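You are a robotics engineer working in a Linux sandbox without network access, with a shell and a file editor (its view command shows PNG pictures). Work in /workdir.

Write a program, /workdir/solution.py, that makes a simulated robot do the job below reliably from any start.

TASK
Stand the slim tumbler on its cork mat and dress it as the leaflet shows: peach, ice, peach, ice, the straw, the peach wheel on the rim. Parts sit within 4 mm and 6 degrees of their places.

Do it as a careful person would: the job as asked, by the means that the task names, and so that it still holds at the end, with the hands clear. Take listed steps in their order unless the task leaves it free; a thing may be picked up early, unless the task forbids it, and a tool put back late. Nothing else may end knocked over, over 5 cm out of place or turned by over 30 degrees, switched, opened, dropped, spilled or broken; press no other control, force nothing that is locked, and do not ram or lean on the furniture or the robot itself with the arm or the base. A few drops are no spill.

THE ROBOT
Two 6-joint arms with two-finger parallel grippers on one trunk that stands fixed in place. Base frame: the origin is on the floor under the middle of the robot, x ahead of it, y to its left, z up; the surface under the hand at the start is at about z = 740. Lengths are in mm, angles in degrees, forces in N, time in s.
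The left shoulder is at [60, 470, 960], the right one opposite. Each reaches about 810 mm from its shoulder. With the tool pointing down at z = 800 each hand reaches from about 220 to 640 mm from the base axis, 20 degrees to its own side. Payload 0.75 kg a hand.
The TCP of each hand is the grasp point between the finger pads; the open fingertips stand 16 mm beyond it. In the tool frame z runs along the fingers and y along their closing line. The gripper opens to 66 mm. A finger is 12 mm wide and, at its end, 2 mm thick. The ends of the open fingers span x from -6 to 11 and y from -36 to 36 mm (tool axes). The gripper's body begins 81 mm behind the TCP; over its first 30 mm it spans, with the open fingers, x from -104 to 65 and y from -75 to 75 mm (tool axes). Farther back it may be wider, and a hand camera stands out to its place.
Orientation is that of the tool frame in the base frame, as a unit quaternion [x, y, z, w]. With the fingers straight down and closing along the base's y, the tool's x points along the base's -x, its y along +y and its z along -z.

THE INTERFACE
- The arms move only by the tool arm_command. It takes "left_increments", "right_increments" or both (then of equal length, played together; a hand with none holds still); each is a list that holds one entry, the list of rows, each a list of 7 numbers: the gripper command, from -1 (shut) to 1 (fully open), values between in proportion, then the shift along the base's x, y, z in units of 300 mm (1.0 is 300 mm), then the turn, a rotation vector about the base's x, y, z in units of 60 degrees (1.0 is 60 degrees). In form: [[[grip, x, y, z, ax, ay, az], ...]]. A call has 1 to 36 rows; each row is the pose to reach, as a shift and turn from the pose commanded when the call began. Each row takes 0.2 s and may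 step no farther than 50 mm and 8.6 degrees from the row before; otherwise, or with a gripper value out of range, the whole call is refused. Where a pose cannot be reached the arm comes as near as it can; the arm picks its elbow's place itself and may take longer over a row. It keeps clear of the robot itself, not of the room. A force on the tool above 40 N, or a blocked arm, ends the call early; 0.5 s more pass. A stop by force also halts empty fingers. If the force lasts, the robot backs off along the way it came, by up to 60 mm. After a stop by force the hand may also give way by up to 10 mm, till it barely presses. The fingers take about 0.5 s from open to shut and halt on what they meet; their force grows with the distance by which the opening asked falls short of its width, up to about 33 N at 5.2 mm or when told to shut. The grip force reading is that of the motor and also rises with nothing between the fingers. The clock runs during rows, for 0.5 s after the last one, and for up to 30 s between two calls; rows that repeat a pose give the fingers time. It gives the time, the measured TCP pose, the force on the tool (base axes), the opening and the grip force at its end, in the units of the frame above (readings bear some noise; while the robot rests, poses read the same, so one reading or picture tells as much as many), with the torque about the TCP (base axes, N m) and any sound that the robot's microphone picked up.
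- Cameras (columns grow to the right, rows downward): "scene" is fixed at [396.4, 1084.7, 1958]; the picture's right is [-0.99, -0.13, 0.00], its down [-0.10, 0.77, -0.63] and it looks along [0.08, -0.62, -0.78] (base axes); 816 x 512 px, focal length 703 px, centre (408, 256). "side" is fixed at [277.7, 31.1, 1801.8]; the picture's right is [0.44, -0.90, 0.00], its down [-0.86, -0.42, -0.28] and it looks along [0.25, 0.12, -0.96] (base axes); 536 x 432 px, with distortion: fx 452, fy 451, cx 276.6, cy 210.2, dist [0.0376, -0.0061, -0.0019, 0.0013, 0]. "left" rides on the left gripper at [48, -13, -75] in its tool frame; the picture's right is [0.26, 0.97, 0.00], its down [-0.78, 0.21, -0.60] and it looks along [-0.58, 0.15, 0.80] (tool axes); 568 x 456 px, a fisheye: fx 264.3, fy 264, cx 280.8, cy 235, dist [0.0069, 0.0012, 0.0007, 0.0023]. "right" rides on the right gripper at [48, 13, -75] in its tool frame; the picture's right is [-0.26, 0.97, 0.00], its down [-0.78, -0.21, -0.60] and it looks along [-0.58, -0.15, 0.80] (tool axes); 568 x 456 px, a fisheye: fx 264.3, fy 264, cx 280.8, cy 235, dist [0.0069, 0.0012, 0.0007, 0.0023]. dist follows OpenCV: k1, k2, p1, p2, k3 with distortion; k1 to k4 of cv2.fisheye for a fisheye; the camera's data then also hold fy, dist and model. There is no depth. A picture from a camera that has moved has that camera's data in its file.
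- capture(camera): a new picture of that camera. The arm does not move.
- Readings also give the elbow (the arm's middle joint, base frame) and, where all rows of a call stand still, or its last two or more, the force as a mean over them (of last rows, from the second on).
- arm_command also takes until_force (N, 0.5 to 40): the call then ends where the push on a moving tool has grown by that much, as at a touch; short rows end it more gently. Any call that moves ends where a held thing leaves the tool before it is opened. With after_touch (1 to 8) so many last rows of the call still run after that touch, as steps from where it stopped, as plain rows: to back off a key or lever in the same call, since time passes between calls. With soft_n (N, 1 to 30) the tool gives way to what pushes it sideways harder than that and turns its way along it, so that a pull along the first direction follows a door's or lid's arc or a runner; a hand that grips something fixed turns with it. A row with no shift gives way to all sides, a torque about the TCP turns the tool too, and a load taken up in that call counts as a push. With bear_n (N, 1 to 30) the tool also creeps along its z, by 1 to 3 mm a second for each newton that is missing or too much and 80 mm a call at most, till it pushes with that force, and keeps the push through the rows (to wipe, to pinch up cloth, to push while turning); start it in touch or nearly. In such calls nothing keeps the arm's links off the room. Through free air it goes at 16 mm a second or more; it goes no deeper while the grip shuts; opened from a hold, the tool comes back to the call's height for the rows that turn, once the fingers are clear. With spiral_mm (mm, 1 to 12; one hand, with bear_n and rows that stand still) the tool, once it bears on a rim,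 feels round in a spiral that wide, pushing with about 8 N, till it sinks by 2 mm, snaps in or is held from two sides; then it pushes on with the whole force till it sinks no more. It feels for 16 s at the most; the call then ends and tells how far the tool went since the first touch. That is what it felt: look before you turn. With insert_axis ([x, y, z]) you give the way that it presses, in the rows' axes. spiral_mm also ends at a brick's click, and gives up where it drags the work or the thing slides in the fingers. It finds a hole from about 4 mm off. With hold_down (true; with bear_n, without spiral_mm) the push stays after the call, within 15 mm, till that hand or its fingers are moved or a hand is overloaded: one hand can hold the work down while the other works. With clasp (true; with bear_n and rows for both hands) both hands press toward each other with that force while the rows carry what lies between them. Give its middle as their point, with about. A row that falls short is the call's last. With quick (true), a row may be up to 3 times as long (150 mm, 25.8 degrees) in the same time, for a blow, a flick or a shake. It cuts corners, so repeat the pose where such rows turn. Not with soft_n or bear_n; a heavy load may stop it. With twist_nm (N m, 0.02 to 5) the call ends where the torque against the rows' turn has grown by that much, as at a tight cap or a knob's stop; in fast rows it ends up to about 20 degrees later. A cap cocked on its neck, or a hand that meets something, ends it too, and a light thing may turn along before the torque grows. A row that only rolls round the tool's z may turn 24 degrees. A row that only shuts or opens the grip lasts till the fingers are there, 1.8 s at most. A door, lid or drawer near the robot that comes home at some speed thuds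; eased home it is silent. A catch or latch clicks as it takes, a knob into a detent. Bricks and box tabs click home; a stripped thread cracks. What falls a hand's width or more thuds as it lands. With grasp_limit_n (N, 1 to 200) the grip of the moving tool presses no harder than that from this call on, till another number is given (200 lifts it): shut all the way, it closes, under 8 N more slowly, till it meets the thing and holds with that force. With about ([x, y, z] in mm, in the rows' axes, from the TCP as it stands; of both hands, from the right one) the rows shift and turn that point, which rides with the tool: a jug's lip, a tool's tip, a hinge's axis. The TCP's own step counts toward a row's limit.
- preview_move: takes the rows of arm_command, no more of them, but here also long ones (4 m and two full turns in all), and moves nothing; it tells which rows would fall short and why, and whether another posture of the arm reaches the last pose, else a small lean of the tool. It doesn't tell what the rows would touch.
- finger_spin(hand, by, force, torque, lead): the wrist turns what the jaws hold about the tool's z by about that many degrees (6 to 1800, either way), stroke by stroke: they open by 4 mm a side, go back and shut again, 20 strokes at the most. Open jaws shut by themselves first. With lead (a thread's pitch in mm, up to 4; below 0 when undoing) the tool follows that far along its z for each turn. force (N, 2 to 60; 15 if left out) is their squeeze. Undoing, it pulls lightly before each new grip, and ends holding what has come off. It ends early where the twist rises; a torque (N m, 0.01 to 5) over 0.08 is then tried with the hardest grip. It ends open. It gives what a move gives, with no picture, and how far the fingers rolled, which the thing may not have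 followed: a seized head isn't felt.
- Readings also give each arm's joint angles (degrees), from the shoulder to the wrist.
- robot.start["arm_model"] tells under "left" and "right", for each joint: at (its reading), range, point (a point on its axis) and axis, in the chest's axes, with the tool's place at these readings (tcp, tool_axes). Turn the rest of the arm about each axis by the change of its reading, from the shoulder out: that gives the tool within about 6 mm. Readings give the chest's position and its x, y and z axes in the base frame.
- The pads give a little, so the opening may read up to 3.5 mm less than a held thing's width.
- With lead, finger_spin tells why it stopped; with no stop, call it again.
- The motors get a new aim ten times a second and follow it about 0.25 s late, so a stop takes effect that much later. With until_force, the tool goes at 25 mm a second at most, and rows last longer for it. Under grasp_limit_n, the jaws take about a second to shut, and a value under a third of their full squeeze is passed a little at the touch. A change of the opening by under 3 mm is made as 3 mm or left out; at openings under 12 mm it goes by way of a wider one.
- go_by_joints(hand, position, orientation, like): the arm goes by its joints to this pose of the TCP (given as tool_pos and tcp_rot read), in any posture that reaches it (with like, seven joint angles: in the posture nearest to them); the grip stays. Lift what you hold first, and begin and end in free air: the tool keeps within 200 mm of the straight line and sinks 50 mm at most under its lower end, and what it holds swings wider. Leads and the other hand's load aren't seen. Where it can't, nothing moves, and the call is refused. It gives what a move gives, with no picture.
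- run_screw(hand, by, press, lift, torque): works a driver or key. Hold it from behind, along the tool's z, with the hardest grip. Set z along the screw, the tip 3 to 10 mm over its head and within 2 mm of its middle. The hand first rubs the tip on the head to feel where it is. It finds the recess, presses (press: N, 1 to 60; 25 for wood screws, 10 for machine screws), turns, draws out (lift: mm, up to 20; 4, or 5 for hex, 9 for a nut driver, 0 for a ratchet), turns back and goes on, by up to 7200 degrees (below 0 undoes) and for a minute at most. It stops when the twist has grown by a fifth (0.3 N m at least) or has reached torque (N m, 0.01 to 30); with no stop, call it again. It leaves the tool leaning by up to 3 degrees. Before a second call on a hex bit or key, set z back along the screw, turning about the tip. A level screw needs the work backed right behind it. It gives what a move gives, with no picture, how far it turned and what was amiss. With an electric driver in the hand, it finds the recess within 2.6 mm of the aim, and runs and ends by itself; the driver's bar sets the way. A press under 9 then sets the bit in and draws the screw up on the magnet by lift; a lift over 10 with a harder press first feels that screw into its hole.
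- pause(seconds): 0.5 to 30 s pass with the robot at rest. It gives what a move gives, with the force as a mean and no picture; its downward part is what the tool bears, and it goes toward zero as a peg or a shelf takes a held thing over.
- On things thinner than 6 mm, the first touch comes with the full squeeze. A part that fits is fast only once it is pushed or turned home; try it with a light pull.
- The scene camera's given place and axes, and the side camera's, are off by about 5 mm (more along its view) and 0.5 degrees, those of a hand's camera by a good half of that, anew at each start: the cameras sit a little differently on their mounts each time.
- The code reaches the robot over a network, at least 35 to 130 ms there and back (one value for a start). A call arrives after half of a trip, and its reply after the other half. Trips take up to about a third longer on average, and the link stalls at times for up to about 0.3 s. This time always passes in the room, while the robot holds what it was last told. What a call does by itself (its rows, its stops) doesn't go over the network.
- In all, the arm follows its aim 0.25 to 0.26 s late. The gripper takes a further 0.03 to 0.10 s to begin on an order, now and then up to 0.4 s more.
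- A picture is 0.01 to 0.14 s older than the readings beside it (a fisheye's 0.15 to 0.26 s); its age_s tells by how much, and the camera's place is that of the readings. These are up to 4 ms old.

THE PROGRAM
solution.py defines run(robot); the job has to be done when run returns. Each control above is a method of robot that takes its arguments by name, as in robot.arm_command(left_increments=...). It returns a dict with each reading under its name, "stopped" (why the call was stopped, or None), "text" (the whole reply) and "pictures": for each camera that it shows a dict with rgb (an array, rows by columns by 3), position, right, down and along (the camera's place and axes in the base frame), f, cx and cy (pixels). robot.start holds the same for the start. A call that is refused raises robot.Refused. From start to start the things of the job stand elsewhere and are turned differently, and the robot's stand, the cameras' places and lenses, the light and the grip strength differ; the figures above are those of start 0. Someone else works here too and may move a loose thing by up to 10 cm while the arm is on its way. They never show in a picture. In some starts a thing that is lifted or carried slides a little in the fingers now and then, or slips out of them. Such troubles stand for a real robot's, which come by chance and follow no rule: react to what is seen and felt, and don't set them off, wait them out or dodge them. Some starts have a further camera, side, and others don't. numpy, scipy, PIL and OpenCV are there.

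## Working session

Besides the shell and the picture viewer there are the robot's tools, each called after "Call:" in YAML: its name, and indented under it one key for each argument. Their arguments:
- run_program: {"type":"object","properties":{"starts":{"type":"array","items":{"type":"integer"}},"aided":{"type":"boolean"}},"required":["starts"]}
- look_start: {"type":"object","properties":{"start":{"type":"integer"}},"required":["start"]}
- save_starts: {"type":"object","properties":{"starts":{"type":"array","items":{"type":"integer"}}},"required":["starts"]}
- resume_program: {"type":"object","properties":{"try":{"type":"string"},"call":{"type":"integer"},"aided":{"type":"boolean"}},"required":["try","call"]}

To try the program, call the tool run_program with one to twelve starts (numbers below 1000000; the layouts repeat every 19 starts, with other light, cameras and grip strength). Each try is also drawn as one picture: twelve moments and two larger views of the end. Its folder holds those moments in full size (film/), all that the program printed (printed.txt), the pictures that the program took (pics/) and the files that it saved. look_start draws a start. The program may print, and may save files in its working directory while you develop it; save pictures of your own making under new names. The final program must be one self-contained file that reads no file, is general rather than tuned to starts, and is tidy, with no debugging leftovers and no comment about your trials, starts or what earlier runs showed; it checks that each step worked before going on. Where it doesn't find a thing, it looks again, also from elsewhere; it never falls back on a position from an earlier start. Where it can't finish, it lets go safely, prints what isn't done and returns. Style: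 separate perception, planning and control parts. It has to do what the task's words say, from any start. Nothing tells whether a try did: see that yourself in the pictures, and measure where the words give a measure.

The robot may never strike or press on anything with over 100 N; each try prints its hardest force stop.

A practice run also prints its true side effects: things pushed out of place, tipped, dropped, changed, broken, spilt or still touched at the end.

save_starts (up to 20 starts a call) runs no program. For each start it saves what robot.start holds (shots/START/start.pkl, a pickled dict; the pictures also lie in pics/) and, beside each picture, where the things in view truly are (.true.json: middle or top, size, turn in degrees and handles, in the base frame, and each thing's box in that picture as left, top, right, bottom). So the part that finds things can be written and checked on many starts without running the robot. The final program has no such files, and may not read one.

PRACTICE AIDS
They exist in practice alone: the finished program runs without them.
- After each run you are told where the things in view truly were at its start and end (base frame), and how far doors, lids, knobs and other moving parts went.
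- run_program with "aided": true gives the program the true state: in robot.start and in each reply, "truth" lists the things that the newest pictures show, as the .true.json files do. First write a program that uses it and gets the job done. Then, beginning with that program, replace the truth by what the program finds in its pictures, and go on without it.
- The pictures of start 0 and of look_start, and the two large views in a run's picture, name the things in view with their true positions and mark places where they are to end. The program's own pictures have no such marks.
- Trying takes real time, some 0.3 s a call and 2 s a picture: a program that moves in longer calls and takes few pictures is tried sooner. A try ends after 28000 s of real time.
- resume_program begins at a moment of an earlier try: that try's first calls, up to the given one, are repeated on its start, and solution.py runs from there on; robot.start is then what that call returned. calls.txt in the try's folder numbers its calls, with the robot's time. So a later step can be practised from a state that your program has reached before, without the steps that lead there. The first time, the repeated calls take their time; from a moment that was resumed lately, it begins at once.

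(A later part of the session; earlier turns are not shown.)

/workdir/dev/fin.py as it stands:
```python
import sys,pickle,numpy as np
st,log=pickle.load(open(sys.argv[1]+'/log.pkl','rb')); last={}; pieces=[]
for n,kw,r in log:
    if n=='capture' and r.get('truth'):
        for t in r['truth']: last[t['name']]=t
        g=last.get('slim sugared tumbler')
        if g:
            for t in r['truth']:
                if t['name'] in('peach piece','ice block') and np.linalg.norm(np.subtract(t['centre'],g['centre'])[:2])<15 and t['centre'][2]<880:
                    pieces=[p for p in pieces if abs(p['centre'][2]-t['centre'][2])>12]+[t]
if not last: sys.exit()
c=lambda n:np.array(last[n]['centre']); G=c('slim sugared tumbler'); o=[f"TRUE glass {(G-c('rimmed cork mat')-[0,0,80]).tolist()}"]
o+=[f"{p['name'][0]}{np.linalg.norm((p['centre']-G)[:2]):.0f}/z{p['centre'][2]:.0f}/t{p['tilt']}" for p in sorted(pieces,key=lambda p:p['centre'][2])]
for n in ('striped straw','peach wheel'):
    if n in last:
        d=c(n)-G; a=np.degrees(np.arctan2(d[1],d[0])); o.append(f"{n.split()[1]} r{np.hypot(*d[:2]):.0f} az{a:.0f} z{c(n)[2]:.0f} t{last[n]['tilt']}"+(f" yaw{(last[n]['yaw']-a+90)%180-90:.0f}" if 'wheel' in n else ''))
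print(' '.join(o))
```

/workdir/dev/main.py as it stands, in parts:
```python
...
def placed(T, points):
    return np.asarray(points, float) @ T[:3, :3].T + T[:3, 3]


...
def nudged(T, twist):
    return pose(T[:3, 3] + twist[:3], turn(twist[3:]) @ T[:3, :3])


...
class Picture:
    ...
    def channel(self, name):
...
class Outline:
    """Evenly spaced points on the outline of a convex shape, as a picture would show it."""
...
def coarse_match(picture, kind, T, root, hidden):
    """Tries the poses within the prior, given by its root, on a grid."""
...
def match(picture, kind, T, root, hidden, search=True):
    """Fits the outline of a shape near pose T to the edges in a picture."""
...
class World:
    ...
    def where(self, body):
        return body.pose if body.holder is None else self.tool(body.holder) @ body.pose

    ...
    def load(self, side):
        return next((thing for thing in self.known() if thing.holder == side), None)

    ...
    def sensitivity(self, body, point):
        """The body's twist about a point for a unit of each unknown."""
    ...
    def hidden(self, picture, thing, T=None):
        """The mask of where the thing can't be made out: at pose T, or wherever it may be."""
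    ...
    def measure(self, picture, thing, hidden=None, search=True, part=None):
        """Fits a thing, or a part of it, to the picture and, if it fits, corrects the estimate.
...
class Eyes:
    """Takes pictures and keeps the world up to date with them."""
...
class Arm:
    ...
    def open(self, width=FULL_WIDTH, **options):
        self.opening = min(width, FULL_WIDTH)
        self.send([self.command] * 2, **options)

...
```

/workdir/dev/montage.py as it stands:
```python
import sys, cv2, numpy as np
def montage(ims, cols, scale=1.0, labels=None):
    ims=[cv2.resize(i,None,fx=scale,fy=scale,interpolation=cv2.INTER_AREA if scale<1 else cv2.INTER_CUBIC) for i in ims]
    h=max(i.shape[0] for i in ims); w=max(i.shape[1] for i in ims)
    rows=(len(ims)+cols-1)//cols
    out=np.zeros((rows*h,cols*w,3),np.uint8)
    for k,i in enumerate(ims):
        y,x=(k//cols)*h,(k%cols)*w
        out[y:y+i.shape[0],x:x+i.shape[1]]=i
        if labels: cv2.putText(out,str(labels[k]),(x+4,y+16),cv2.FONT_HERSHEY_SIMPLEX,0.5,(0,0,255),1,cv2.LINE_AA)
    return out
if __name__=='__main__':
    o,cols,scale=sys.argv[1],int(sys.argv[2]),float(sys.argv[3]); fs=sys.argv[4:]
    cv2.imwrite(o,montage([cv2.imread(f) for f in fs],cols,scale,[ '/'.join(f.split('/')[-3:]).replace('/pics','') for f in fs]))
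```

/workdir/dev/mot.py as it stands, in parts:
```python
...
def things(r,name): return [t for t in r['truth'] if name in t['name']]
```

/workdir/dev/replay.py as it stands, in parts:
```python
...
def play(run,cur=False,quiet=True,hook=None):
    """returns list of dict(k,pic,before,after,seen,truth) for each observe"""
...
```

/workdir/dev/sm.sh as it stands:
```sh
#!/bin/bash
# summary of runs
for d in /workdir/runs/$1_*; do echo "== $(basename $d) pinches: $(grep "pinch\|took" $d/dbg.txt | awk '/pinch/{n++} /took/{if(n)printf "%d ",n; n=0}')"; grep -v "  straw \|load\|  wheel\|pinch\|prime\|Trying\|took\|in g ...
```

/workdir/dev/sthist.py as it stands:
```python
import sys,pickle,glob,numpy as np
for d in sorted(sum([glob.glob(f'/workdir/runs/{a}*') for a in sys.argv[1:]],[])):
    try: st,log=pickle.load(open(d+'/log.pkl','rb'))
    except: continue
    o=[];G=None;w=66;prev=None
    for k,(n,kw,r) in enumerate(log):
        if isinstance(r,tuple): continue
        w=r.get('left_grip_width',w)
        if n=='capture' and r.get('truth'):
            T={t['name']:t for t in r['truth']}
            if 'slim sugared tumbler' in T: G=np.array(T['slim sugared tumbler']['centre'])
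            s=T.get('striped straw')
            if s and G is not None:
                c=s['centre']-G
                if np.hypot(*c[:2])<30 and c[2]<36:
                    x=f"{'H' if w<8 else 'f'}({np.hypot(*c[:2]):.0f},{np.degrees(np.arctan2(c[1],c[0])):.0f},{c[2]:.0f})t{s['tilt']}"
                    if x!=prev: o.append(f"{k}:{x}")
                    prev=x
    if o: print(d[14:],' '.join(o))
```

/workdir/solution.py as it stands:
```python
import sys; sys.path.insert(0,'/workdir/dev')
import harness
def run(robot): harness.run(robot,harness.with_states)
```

```bash
cd /workdir; ./dev/sm.sh 058; python dev/sthist.py 058; for s in 13 18; do grep "pinch\|took s\|took w\|Try" runs/058_start$s/dbg.txt | tr '\n' ';' | cut -c1-1500; echo; done; for s in 15 17; do grep "  straw\|gap\|Try" runs/058_start$s/dbg.txt | tr '\n' ';' | cut -c1-1500; echo; done
```

```text
== 058_start10 pinches: 3 1 1 1 
[3] gone stand 0.35;[48] glass offset [ 1.4 0.9 -1. ] tilt 0.1;[293] gap 148.0 [5.4 4.7 3.1 3.8];[352] straw in glass 0.24 2.4 [-19. 10.8 -51.1];[387] straw in glass 0.22 1.2 [-20.4 8. -51. ];[442] wheel -21.92950758735484 -21.92950758735484 [ 1.4 2. -1.6] [-0.4 -0.9 -0.1];
TRUE glass [0.0, 2.0, 0.0] p4/z773/t91 i7/z801/t98 p8/z832/t9 i8/z863/t15 straw r20 az169 z854 t4 wheel r28 az-21 z909 t0 yaw0
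== 058_start13 pinches: 2 2 10 1 
[52] glass offset [ 0.8 -0.7 -0.5] tilt 0.1;[326] gap 136.0 [3.2 9.5 5.6 4.1];[406] straw in glass 0.27 0.3 [-13.7 18.4 -51. ];[511] wheel -53.4466545573249 -53.4466545573249 [ 0.4 0.5 -0.7] [-0.8 -0.6 0. ];
TRUE glass [1.0, -1.0, 0.0] p6/z773/t91 i6/z803/t100 p6/z831/t18 i7/z863/t23 straw r23 az128 z854 t0 wheel r28 az-52 z909 t0 yaw-1
== 058_start14 pinches: 5 1 2 1 
[3] gone stand 0.48;[47] glass offset [ 0.5 -0.7 -1.4] tilt 0.2;[324] gap 252.0 [7.3 8.1 6.4 9.8];[379] straw in glass 0.24 10.7 [-17.3 -7.4 -52.7];[412] straw in glass 0.12 0.9 [ -4.7 -22.5 -51. ];[471] wheel 108.16711497710901 288.167114977109 [ 0. -0.5 -0.6] [-0.9 -0.3 -0. ];
TRUE glass [-1.0, 0.0, 0.0] p7/z773/t92 i8/z801/t90 p7/z830/t9 i6/z862/t15 straw r23 az-103 z854 t0 wheel r27 az107 z909 t0 yaw1
== 058_start15 pinches: 1 3 1 1 1 1 
[43] glass offset [-0.5 0.3 -0.6] tilt 0.1;[266] gap 344.0 [ 4.3 5.5 13.7 9.1];[301] gap 60.0 [ 5.9 6.7 6.1 4.6 23.3];[349] straw in glass 0.26 4.1 [ 12.9 18.4 -51.2];[386] straw in glass 0.24 7.0 [ 13.2 16.8 -51.7];[421] straw in glass 0.26 7.0 [ 13.2 16.8 -51.7];[450] straw in glass 0.25 1.9 [ 7.8 20.5 -51.1];[493] wheel -141.07654097289256 38.92345902710744 [-0.5 2.3 -1. ] [ 0.6 -0.8 0. ];
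TRUE glass [-2.0, 1.0, 0.0] p2/z773/t0 i7/z803/t87 p7/z831/t10 i7/z862/t15 straw r22 az68 z854 t2 wheel r27 az-144 z909 t0 yaw3
== 058_start16 pinches: 
[55] glass offset [-1.3 1.1 -0.5] tilt 0.1;[112] Not done: ice 1, peach 2, ice 2, the straw, the wheel;
TRUE glass [-2.0, 1.0, 0.0] p3/z773/t92 straw r365 az-98 z841 t2 wheel r278 az-122 z786 t0 yaw54
== 058_start17 pinches: 4 1 1 
[43] glass offset [-1.4 1.5 -0.8] tilt 0.2;[317] gap 224.0 [5.2 4.5 7.3 4.4];[356] gap 272.0 [ 4.5 2.3 6.9 3.9 13.1];[400] gap 296.0 [ 5.5 0.6 2.8 4.3 21.9 3.6];[470] straw in glass 0.2 0.9 [ 10. -20.7 -51. ];[533] wheel 116.6128197612907 296.61281976129067 [ 1.4 0.3 -0.5] [0.9 0.4 0. ];
TRUE glass [-1.0, 1.0, 0.0] p1/z773/t92 i3/z801/t95 p8/z830/t14 i7/z862/t15 straw r22 az-63 z854 t1 wheel r27 az114 z909 t0 yaw2
== 058_start18 pinches: 1 
[3] gone glass 0.42;[56] glass offset [-0.6 1.4 0.5] tilt 0.0;[240] gone board 0.29;[292] Not done: the straw, the wheel;
TRUE glass [-2.0, 0.0, 0.0] p4/z773/t0 i5/z803/t87 p5/z831/t102 i6/z861/t20 straw r282 az-124 z930 t28 wheel r253 az-124 z786 t0 yaw36
058_start10 340:H(21,149,32)t2 342:H(20,147,29)t2 351:f(21,149,29)t2 378:H(21,149,29)t2 381:H(19,155,29)t2 386:f(21,157,29)t3 432:f(20,169,29)t4
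058_start13 384:H(22,137,32)t1 389:H(22,133,29)t1 398:H(23,128,29)t0 405:f(23,128,29)t0 497:f(24,126,29)t0 501:f(23,128,29)t0
058_start14 367:H(21,-118,29)t1 369:H(21,-115,29)t1 373:H(22,-112,30)t1 378:f(18,-158,28)t10 403:H(19,-155,28)t10 406:H(23,-103,30)t0 411:f(23,-103,29)t0
058_start15 337:H(22,63,33)t4 339:H(21,59,29)t4 343:H(22,54,32)t4 348:f(22,56,29)t5 373:H(22,56,29)t5 380:H(22,74,29)t2 385:f(21,51,28)t8 410:H(20,53,28)t8 415:H(22,80,29)t2 420:f(21,51,28)t8 439:H(20,53,28)t8 444:H(21,76,30)t1 449:f(22,68,29)t2
058_start17 452:H(22,-66,31)t2 456:H(22,-63,29)t2 463:H(24,-62,29)t2 469:f(22,-63,29)t1
[247] Trying again, as the straw is not where it was.;[258] Trying again, as the straw is not where it was.;[265] Trying again, as the straw is not where it was.;[287] pinch 5.85 5.7 1.2;[291] pinch 5.85 5.6 1.4;[293] took straw off [-0.5  0.1 -0.8] width 5.6;[318] pinch 5.85 5.7 0.1;[320] pinch 5.85 5.7 1.1;[322] took straw off [-0.2 -0.3 -0.4] width 5.7;[427] pinch 9.85 9.9 0.7;[431] pinch 9.85 9.8 0.7;[435] pinch 9.85 9.9 0.5;[439] pinch 9.85 9.9 0.2;[441] pinch 9.85 9.9 0.1;[443] pinch 9.85 9.9 0.0;[445] pinch 9.85 9.9 0.5;[448] pinch 9.85 9.9 0.0;[450] pinch 9.85 10.1 0.1;[452] pinch 9.85 10.1 0.1;[452] took wheel off [0.2 0.2 1.2] width 10.1;[455] Trying again, as the wheel is not where it was.;[477] pinch 9.85 9.9 0.8;[479] took wheel off [ 0.1 -0.3 -1.3] width 9.9;

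[260] pinch 5.85 5.6 1.5;[260] took straw off [-0.9  0.6 -1.1] width 5.6;[271] Trying again, as the straw is not where it was.;[276] Trying again, as the straw is not where it was.;[281] Trying again, as the straw is not where it was.;[286] Trying again, as the straw is not where it was.;[291] Trying again, as the straw is not where it was.;

[266] gap 344.0 [ 4.3  5.5 13.7  9.1];[283]   straw 9.0 8.4 slid -0.2 0.89;[285]   straw 20.5 21.3 slid -0.3 0.89;[288]   straw 32.0 32.9 slid -0.3 0.89;[290]   straw 43.5 46.0 slid -0.3 0.89;[292]   straw 55.0 53.7 slid -0.3 0.89;[294]   straw 66.5 69.5 slid -0.4 0.89;[296]   straw 78.0 77.1 slid -0.5 0.89;[298]   straw 89.5 84.0 slid 4.0 0.89;[299] Trying again, as a piece is in the straw's way.;[301] gap 60.0 [ 5.9  6.7  6.1  4.6 23.3];[316]   straw 9.0 9.2 slid -0.1 0.92;[318]   straw 20.5 20.7 slid -0.5 0.92;[320]   straw 32.0 32.5 slid -0.4 0.92;[322]   straw 43.5 43.5 slid -0.5 0.92;[324]   straw 55.0 54.5 slid -0.7 0.92;[326]   straw 66.5 67.7 slid -0.7 0.92;[328]   straw 78.0 78.4 slid -1.0 0.92;[330]   straw 89.5 90.2 slid -0.2 0.92;[332]   straw 101.0 101.0 slid -0.4 0.92;[334]   straw 112.5 112.1 slid -0.5 0.92;[336]   straw 124.0 124.4 slid -0.5 0.92;[338]   straw 135.5 136.4 slid -0.4 0.92;[340]   straw 147.0 141.6 slid 3.1 0.92;

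[317] gap 224.0 [5.2 4.5 7.3 4.4];[337]   straw 9.0 8.9 slid -0.1 0.95;[341]   straw 20.5 19.5 slid 1.1 0.95;[343]   straw 32.0 29.7 slid 1.2 0.95;[345]   straw 43.5 41.0 slid 1.2 0.95;[347]   straw 55.0 57.2 slid 1.4 0.95;[350]   straw 66.5 66.0 slid 0.7 0.95;[352]   straw 78.0 75.6 slid 0.9 0.95;[354]   straw 89.5 81.0 slid 8.1 0.95;[355] Trying again, as a piece is in the straw's way.;[356] gap 272.0 [ 4.5  2.3  6.9  3.9 13.1];[380]   straw 9.0 10.0 slid -0.0 0.97;[382]   straw 20.5 21.1 slid -0.4 0.97;[384]   straw 32.0 33.3 slid -0.7 0.97;[388]   straw 43.5 45.5 slid -1.0 0.97;[391]   straw 55.0 55.7 slid -1.0 0.97;[394]   straw 66.5 67.6 slid -1.2 0.97;[396]   straw 78.0 78.2 slid -1.3 0.97;[398]   straw 89.5 82.4 slid 5.7 0.97;[399] Trying again, as a piece is in the straw's way.;[400] gap 296.0 [ 5.5  0.6  2.8  4.3 21.9  3.6];[427]   straw 9.0 8.0 slid -0.3 0.99;[429]   straw 20.5 20.2 slid -0.3 0.99;[432]   straw 32.0 33.2 slid -0.5 0.99;[434]   straw 43.5 45.3 slid -0.5 0.99;[437]   straw 55.0 56.7 slid -0.5 0.99;[440]   straw 66.5 70.5 slid -0.7 0.99;[442]   straw 78.0 76.4 slid -0.7 0.99;[444]   straw 89.5 87.2 slid 1.2 0.99;[446]   straw 101.0 100.4 slid 1.5 0.99;[449]   straw 112.5 115.7 slid 1.8 0.99;[451]   straw 124.0 119.9 slid 1.2 0.99;[455]   straw 135.5 134.8 slid 1.1 0.99;[457]   straw 143.52758435553443 143.5 slid 1.1 0.99;
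```

```bash
cd /workdir; cat > dev/pinches.py <<'EOF'
import sys,pickle,glob,numpy as np
for d in sorted(sum([glob.glob(f'/workdir/runs/{a}*') for a in sys.argv[1:]],[])):
    st,log=pickle.load(open(d+'/log.pkl','rb')); prev={}; o=[]; lastk=-9
    for k,(n,kw,r) in enumerate(log):
        if n!='arm_command' or isinstance(r,tuple): continue
        side='left' if 'left_increments' in kw else 'right'; ask=(kw[side+'_increments'][0][-1][0]+1)*33
        w=r[side+'_grip_width']
        if side in prev and 1<ask<12 and abs(ask-8)>0.01 and abs(prev[side][0]-16)<0.01:
            o.append(('\n  ' +side[0]+' ' if k-lastk>8 else '')+f"{prev[side][1]}>{ask:.2f}={w}/{r[side+'_finger_force']}"); lastk=k
        prev[side]=(ask,w)
    print(d[14:],' '.join(o))
EOF
python dev/pinches.py 058
```

```text
058_start10 
  r 15.8>5.85=5.5/0.7 15.8>5.85=5.5/0.9 15.6>5.70=5.5/1.0 
  l 15.6>5.85=5.5/1.3 
  l 16.5>5.85=5.5/2.3 
  l 15.6>9.85=9.7/1.7
058_start13 
  r 15.7>5.85=5.7/1.2 15.7>5.85=5.6/1.4 
  l 15.8>5.85=5.7/0.1 15.7>5.85=5.7/1.1 
  l 15.8>9.85=9.9/0.7 15.8>9.85=9.8/0.7 16.0>9.85=9.9/0.5 16.0>9.85=9.9/0.2 16.0>9.85=9.9/0.1 16.0>9.85=9.9/0.0 16.0>9.85=9.9/0.5 16.0>9.85=9.9/0.0 16.0>9.85=10.1/0.1 16.1>9.85=10.1/0.1 
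  l 15.8>9.85=9.9/0.8
058_start14 
  r 15.7>5.85=5.8/1.3 15.7>5.85=5.8/0.4 15.7>5.85=5.6/0.5 15.7>5.80=5.6/0.7 15.7>5.80=5.6/0.8 
  l 16.5>5.85=5.4/1.5 
  l 15.7>5.85=5.6/0.3 15.7>5.80=5.6/0.9 
  l 15.7>9.85=9.8/1.4
058_start15 
  r 16.6>5.85=5.5/1.6 
  l 15.7>5.85=5.8/0.7 15.7>5.85=5.6/0.6 15.6>5.80=5.6/0.8 
  l 15.6>5.85=5.8/1.2 
  l 15.6>5.85=5.6/1.1 
  l 15.6>5.85=5.6/1.4 
  l 15.8>9.85=9.8/1.5
058_start16 
058_start17 
  r 15.7>5.85=5.6/0.4 15.7>5.80=5.6/0.7 15.7>5.80=5.6/0.3 15.7>5.80=5.6/1.1 
  l 15.7>5.85=5.6/1.0 
  l 15.7>9.85=9.8/1.2
058_start18 
  r 15.7>5.85=5.6/1.5
```

```bash
cd /workdir/dev; cat show.py | head -40; python show.py 58/16 "[93,96,98,100]" 2 1.2 | tail -8
```

```text
"""show.py RUN 'list of call numbers or None' [cols] [scale] [cur]"""
from replay import *
a=sys.argv; m,S,log=play(a[1],'cur' in a)
from util import *
want=eval(a[2]) if len(a)>2 else None
ims=[];lab=[]
for s in S:
    W=s['after']
    if want is None:
        o=[]
        for n,v in s['seen'].items():
            t=W.things[n]
            if v is None: continue
            tt=trues(s['truth'],n); e=''
            if tt:
                d=[W.where(t)[:3,3]-true_pose(x,t.kind)[:3,3] for x in tt]; e=str(min(d,key=length).round(1).tolist()).replace(' ','')
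            o.append(f"{n[:2]+n[-1]}{'' if v else ' MISS'} {t.fit.support:.2f}{e}")
        print(s['k'],s['pic'].camera[:2],' '.join(o))
    elif s['k'] in want or want=='all':
        k=float(a[4]) if len(a)>4 else 1
        ims.append(overlay(W,s['pic'],{W.things[n]:v for n,v in s['seen'].items()},k)); lab.append(s['k'])
if ims: cv2.imwrite('/workdir/tmp/a.png',montage(ims,int(a[3]) if len(a)>3 else 3,1,lab))
```

View /workdir/tmp/a.png

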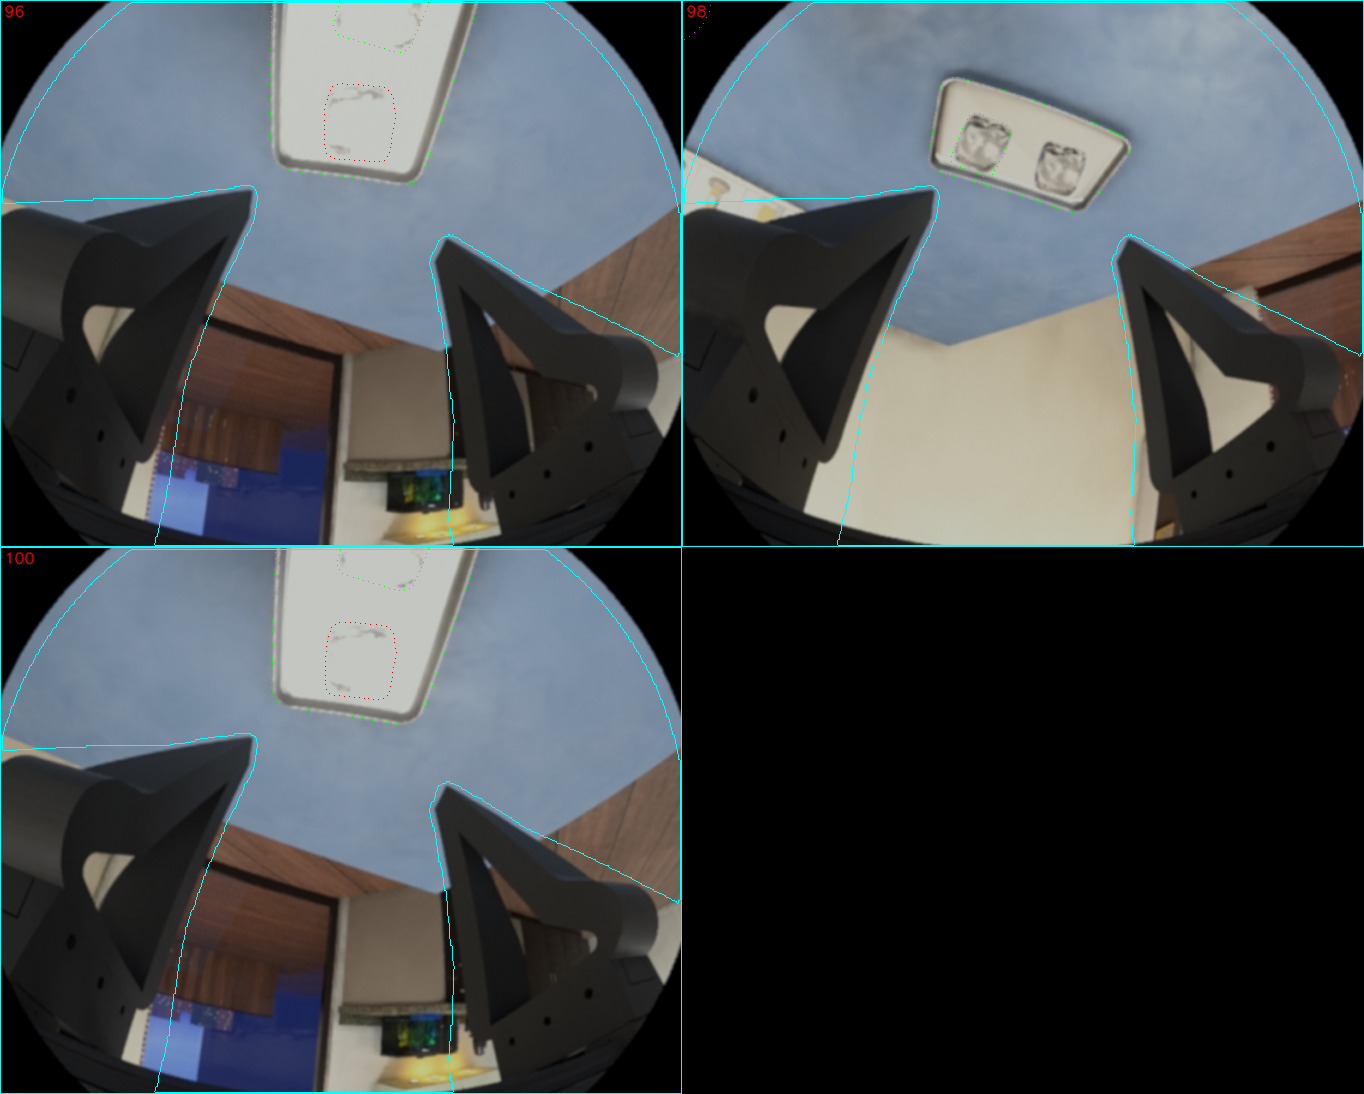

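```bash
cd /workdir/dev; python show.py 58/18 None | awk '$1>=255 && $1<=282 || ($1>=25 && $1<=46)'; python show.py 58/13 None | awk '$1>=238 && $1<=290'; python show.py 58/18 "[29,44,271,276]" 2 1.2
```

```text
29 le gls MISS 0.43[-0.8,1.0,1.1]
31 le gls MISS 0.43[-3.3,1.2,1.9]
38 le gls MISS 0.18[-0.8,0.1,1.6]
44 le gls MISS 0.40[-1.0,0.2,1.2]
257 ri mat 1.00[0.7,0.7,1.1] gls MISS 0.00[0.6,1.3,1.0] pan 0.54[1.2,2.1,0.4] std 0.98[0.8,1.1,0.1] whl 0.76[0.2,0.4,0.3] stw 0.89[-1.2,-1.0,-0.3]
261 ri mat 1.00[0.8,0.7,1.0] pan 0.58[1.3,2.1,0.4] std 0.98[-0.2,1.1,0.2] whl 0.71[0.2,0.4,0.3] stw 0.96[-1.6,-0.8,1.1]
263 ri mat 1.00[0.9,0.8,1.0] gls MISS 0.45[0.7,1.3,1.0] pan 0.88[1.3,2.1,0.4] std 1.00[-0.1,1.1,0.2] whl 0.70[0.3,0.4,0.3] stw 0.97[-1.4,-0.8,0.9]
265 ri mat 0.97[0.9,0.8,0.9] gls MISS 0.31[0.7,1.4,1.0] pan 1.00[1.3,2.1,0.4] whl 0.73[0.3,0.4,0.3] stw 0.96[-0.8,-1.0,0.7]
267 ri mat 0.97[1.0,0.8,0.9] gls MISS 0.24[0.7,1.4,1.0] pan 1.00[1.3,2.1,0.4] whl 0.55[0.3,0.4,0.3] stw 0.94[-1.7,-1.1,0.6]
269 ri mat 0.94[0.9,0.8,0.9] stw 0.89[-1.7,-1.2,1.6]
271 le std 1.00[-0.2,1.2,0.2] stw MISS 0.43[-1.1,-0.7,2.3]
272 ri mat 0.94[1.0,0.7,0.9] whl 0.61[0.3,0.3,0.3] stw 0.87[-0.5,-1.8,2.0]
274 ri mat 0.89[1.0,0.8,0.9] whl MISS 0.41[0.4,0.4,0.3] stw 0.95[-0.3,-1.5,2.3]
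276 le std 1.00[0.1,1.2,0.2] stw MISS 0.25[-0.3,-1.6,2.4]
277 ri mat 0.94[1.1,0.8,1.0] whl MISS 0.30[0.5,0.4,0.3] stw 0.80[-0.3,-2.6,2.4]
279 ri mat 0.91[1.1,0.8,1.0] whl MISS 0.25[0.5,0.4,0.3] stw 0.85[0.0,-2.5,2.4]
281 le std 1.00[0.1,1.2,0.2] stw MISS 0.25[0.0,-1.2,2.0]
282 ri mat 0.94[1.1,0.8,1.0] whl MISS 0.25[0.5,0.4,0.3] stw 0.83[-0.9,-2.4,1.9]
238 ri bod 0.91[9.2,4.2,-0.2] std 0.93[12.2,3.7,-0.3] whl 0.71[10.0,4.0,0.5]
240 ri mat 0.89[5.9,3.7,0.0] gls 0.93[5.0,4.6,1.2] pan 0.86[4.1,5.6,0.0]
247 ri mat 0.86[5.7,3.4,0.0] gls 0.93[4.8,4.3,1.2] pan 0.93[4.2,5.2,0.0] stw MISS 0.00[11.5,3.4,-0.3]
249 ri bod 0.99[6.2,2.2,-0.0] std 0.90[7.9,0.2,-0.6] whl 0.79[6.4,2.1,0.6]
251 ri mat 0.96[5.3,2.7,0.0] gls 0.93[4.2,3.6,1.2] pan 0.92[4.2,4.3,0.1]
258 ri mat 0.86[5.2,2.6,0.0] gls 0.96[4.1,3.5,1.2] pan 0.93[4.2,4.1,0.1] stw MISS 0.00[7.1,-0.2,-0.6]
260 ri bod 0.99[5.4,1.8,0.0] std 0.86[6.6,-0.6,-0.7] whl 0.82[5.4,1.7,0.6]
262 ri mat 0.93[4.9,2.1,0.0] gls 0.96[3.8,3.1,1.2] pan 0.92[4.3,3.5,0.1]
265 ri mat 0.86[4.9,2.1,0.0] gls 0.96[3.8,3.0,1.2] pan 0.93[4.3,3.4,0.1] stw MISS 0.00[5.8,-0.7,-0.7]
267 ri bod 0.99[5.0,1.7,0.1] std 0.86[6.1,-1.0,-0.8] whl 0.82[5.0,1.5,0.6]
269 ri mat 0.86[4.7,1.9,0.0] gls 1.00[3.6,2.9,1.2] pan 0.92[4.3,3.1,0.1]
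274 ri mat 0.86[4.6,1.8,0.0] gls 0.93[3.5,2.8,1.1] pan 0.87[4.3,3.0,0.1]
279 ri mat 0.85[5.1,2.8,-0.0] gls 0.93[3.9,3.7,1.1] pan 0.93[4.2,4.2,0.2] stw 0.95[-2.4,-4.9,-0.8]
284 ri mat 0.89[4.0,1.3,-0.0] bod 0.98[3.8,1.6,0.1] pan 0.71[4.2,2.2,0.1] std 0.79[4.3,-0.7,-0.6] whl 0.60[3.7,1.3,0.5] stw 1.01[-0.0,-3.6,-0.8]
```

View /workdir/tmp/a.png

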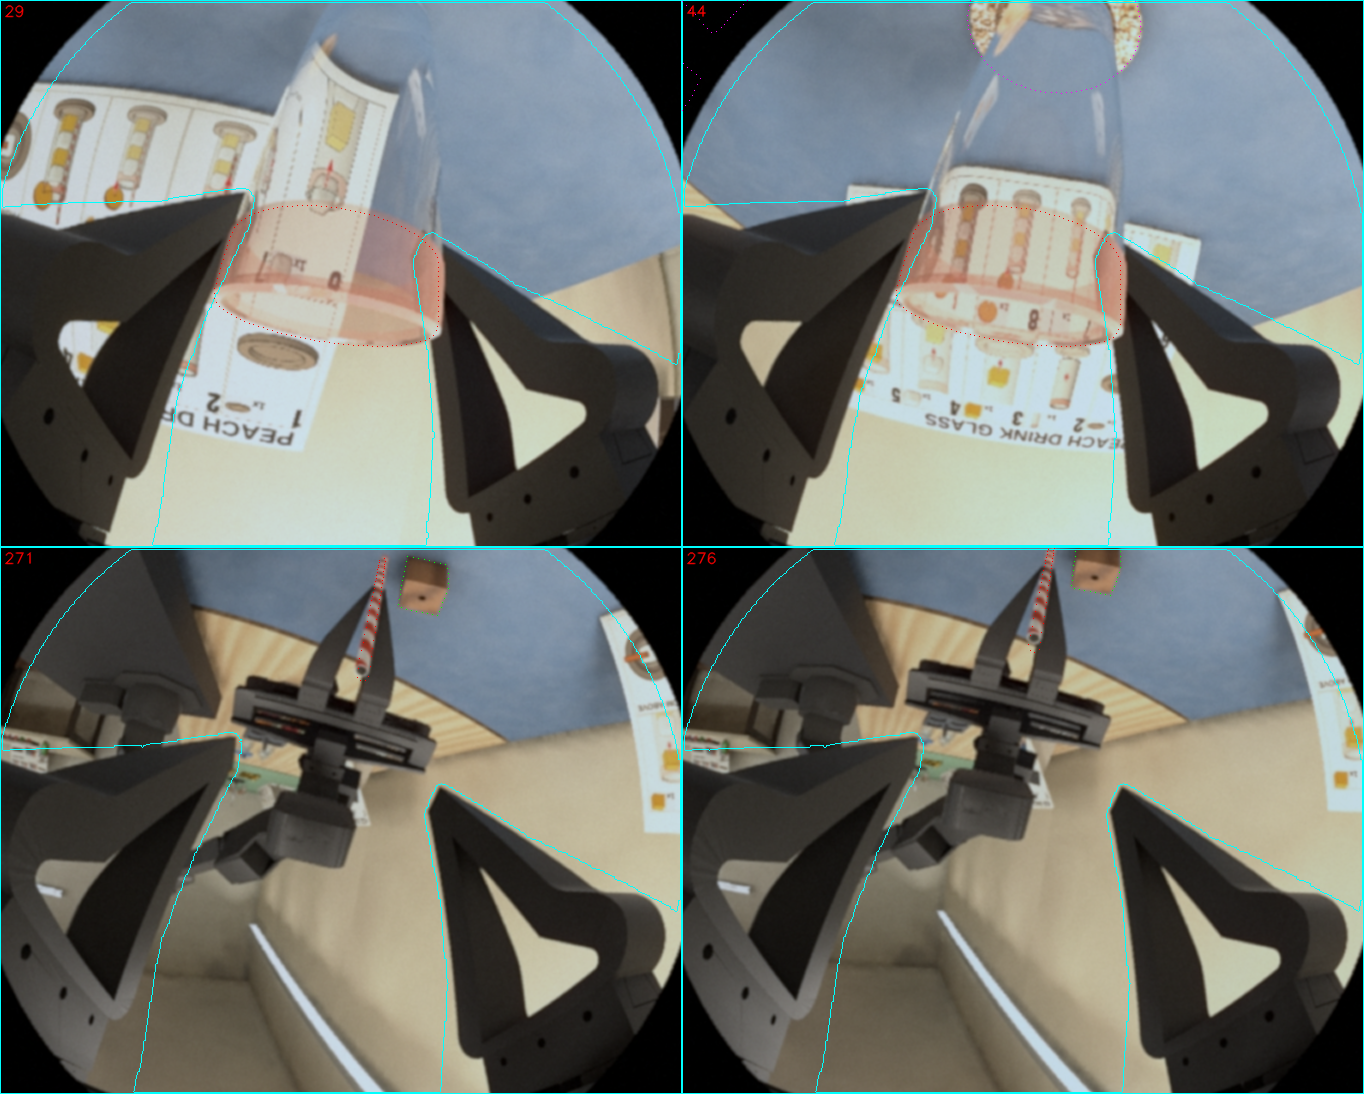

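```bash
cd /workdir/dev; cat > t20.py <<'EOF'
from replay import *
import cv2
from montage import montage
ims=[];lab=[]
for run,ks in eval(sys.argv[1]):
    m,S,log=play(run)
    for s in S:
        if s['k'] in ks:
            p=s['pic']; r,g,b=np.moveaxis(p.rgb,-1,0); W=s['after']
            print(run,s['k'],'gain',W.gains[p.camera].round(2),'raw max',np.quantile(p.data['rgb'].reshape(-1,3),0.999,axis=0))
            c=r-2*g+b
            v=np.stack([np.clip(-c*5,0,255),np.zeros_like(c),np.clip(c*5,0,255)],-1).astype(np.uint8)
            ims+=[np.clip(p.rgb[...,::-1],0,255).astype(np.uint8),v]; lab+=[s['k']]*2
cv2.imwrite('/workdir/tmp/a.png',montage(ims,4,0.72,lab))
EOF
python t20.py "[('58/18',[44,271,263]),('58/13',[247,240]),('58/16',[96])]"
```

```text
58/18 44 gain [0.8 0.9 1. ] raw max [255. 255. 245.]
58/18 263 gain [0.6 0.7 0.8] raw max [255. 255. 255.]
58/18 271 gain [0.8 0.9 1. ] raw max [255. 251. 235.]
58/13 240 gain [1. 1. 1.] raw max [251. 253. 255.]
58/13 247 gain [1. 1. 1.] raw max [240. 237. 245.]
58/16 96 gain [0.8 0.8 0.8] raw max [255. 255. 255.]
```

View /workdir/tmp/a.png

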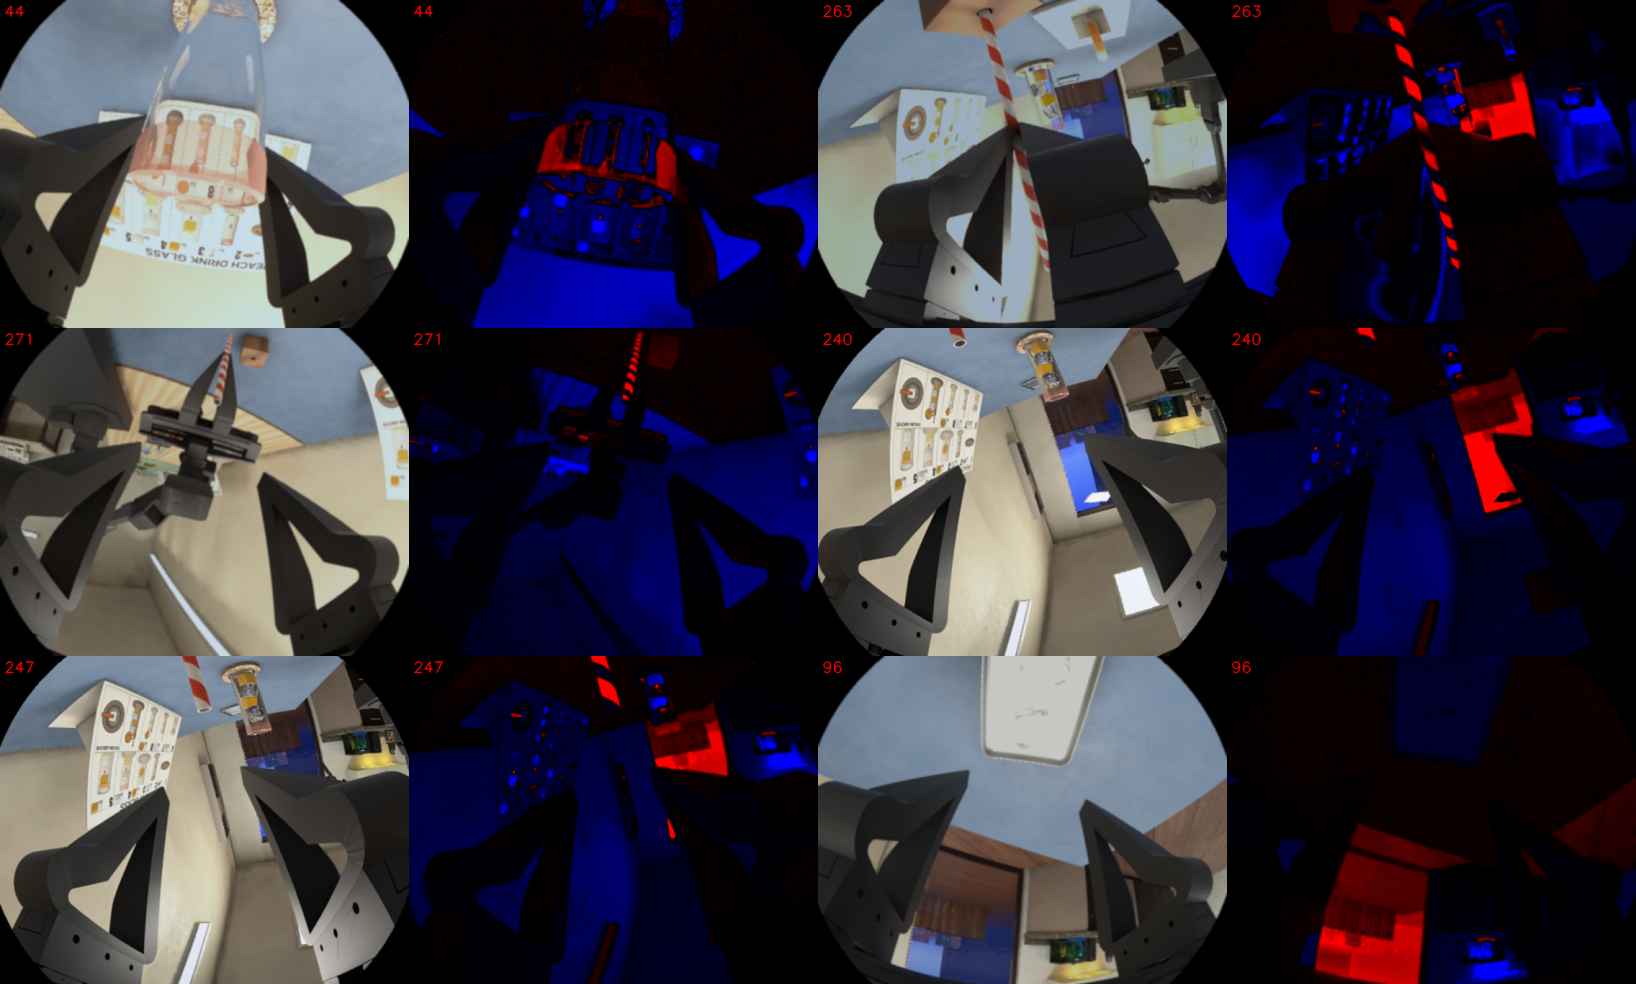

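```bash
cd /workdir/dev; cat > t21.py <<'EOF'
from replay import *
import cv2
from montage import montage
m,S,log=play('58/18'); ims=[]
for s in S:
    if s['k'] in (271,276):
        W=s['before']; p=s['pic']; t=W.things['straw']; cam=W.cameras[p.camera]
        W.measure(p,W.things['stand'])
        p.pose=W.where(cam); T=W.where(t)
        H=W.sensitivity(t,T[:3,3])-W.sensitivity(cam,T[:3,3]); va,ax=np.linalg.eigh(H@W.cov@H.T); root=ax*np.sqrt(np.maximum(va,1e-8))
        print(np.sqrt(np.diag(root@root.T)).round(1))
        hid=W.hidden(p,t,T); v0=m.coarse_match(p,t.kind,T,root,hid); f=m.match(p,t.kind,T,root,hid)
        print(v0.round(1),f.values.round(1),f.visible,f.support,f.contrast)
        k=5; im=cv2.resize(np.clip(p.channel('pink')*2.5,0,255).astype(np.uint8)[0:130,270:350],None,fx=k,fy=k,interpolation=cv2.INTER_CUBIC); im=cv2.cvtColor(im,cv2.COLOR_GRAY2BGR)
        im2=cv2.resize(np.clip(p.rgb[0:130,270:350,::-1],0,255).astype(np.uint8),None,fx=k,fy=k,interpolation=cv2.INTER_CUBIC)
        for v,c in ((np.zeros(6),(255,0,0)),(v0,(0,255,255)),(f.values,(0,255,0))):
            for u in m.Outline(p,m.placed(m.nudged(T,root@v),t.kind.shape)).uv:
                for i in (im,im2): cv2.circle(i,(int((u[0]-270+.5)*k),int((u[1]+.5)*k)),1,c,-1)
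        ims+=[im,im2]; print(p.channel('pink')[20:100,290:330].max())
cv2.imwrite('/workdir/tmp/a.png',np.hstack(ims))
EOF
python t21.py
```

```text
[0.6 1.4 1.4 1.6 0.4 0.8]
[ 0.  -0.  -0.   0.1 -0.9  0.6] [ 0.6 -0.2 -0.1 -0.  -0.7  0.6] 1.0 0.4266666666666667 0.27334607442220055
75.86886
[0.6 1.5 1.5 1.7 0.5 0.9]
[-0.1 -0.1 -0.  -0.2 -2.2  1.3] [-0.2 -0.5 -0.  -0.  -0.2  0.3] 0.875 0.25 0.23195273535592215
68.25697
```

View /workdir/tmp/a.png

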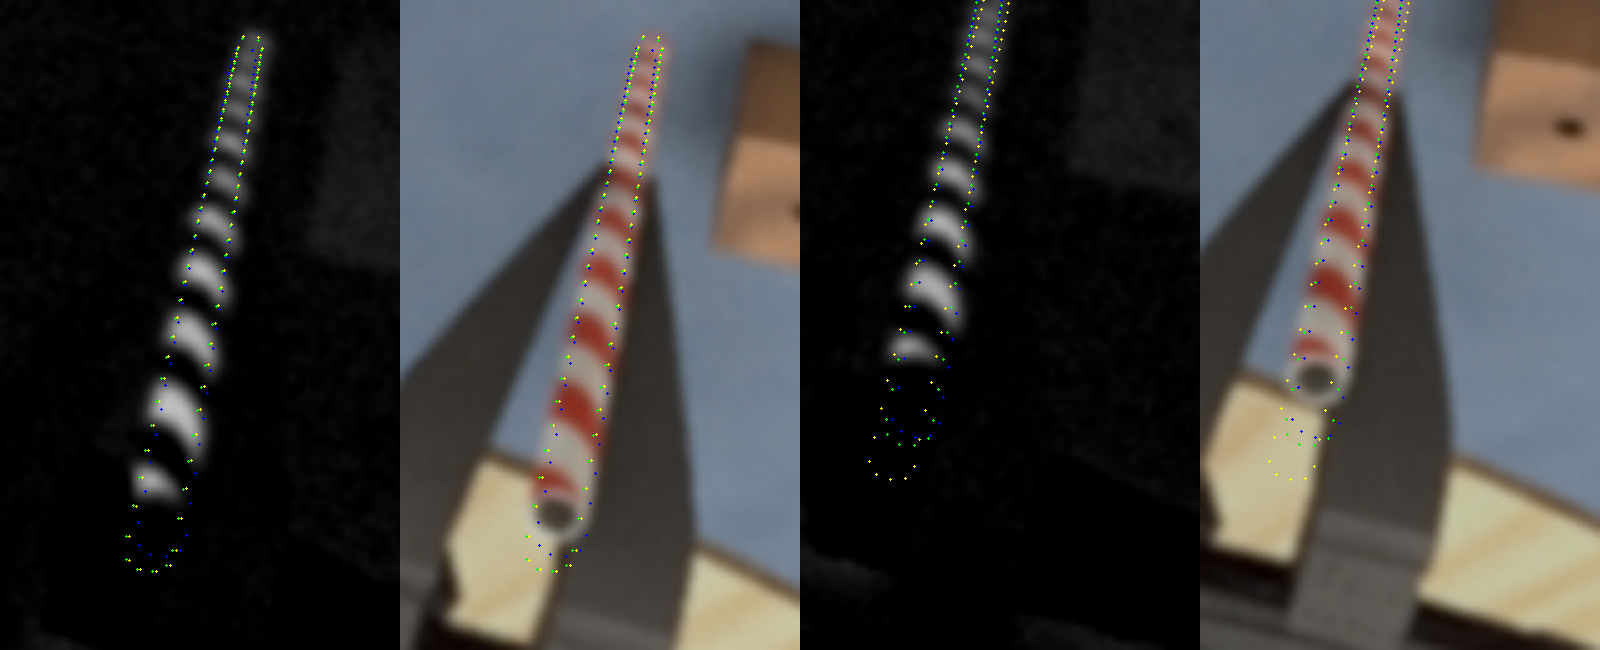

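```bash
cd /workdir/dev; cat > t22.py <<'EOF'
from replay import *
import copy
for run in sys.argv[1:]:
    out=[]
    def hook(m,r):
        o=m.Eyes.spot_in_glass
        def f(e,piece,depth):
            sc=[]; bt=m.best_turn
            def b(*a): x=bt(*a); sc.append(x[0]); return x
            m.best_turn=b
            T=o(e,piece,depth); keep=e.last_inside
            nxt={'peach 1':'ice 1','ice 1':'peach 2','peach 2':'ice 2'}.get(piece.name)
            if nxt=='peach 2': o(e,e.world.things[nxt],depth-30.5); e.last_inside=keep
            m.best_turn=bt
            out.append(piece.name[0]+piece.name[-1]+' '+'/'.join(f'{x:.2f}' for x in sc)); return T
        m.Eyes.spot_in_glass=f
    play(run,hook=hook); print(run,*out)
EOF
(python t22.py 58/10 58/13 58/14 58/15 58/17 & python t22.py 58/18 53/5 53/6 53/8 53/9; wait)
```

```text
58/18 p1 0.64 i1 0.52/0.30 p2 0.70 i2 0.44
53/5 p1 0.71 i1 0.58/0.24 p2 0.63 i2 0.46
53/6 p1 0.66 i1 0.30/0.13 p2 0.70 i2 0.24
53/8 p1 0.75 i1 0.54/0.19 p2 0.79 i2 0.29
53/9 p1 0.67 i1 0.62/0.26 p2 0.55 i2 0.43
58/10 p1 0.66 i1 0.62/0.28 p2 0.57 i2 0.49
58/13 p1 0.60 i1 0.44/0.13 p2 0.56 i2 0.47
58/14 p1 0.66 i1 0.46/0.15 p2 0.51 i2 0.53
58/15 p1 0.67 i1 0.78/0.31 p2 0.61 i2 0.56
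58/17 p1 0.60 i1 0.70/0.30 p2 0.66 i2 0.47
```

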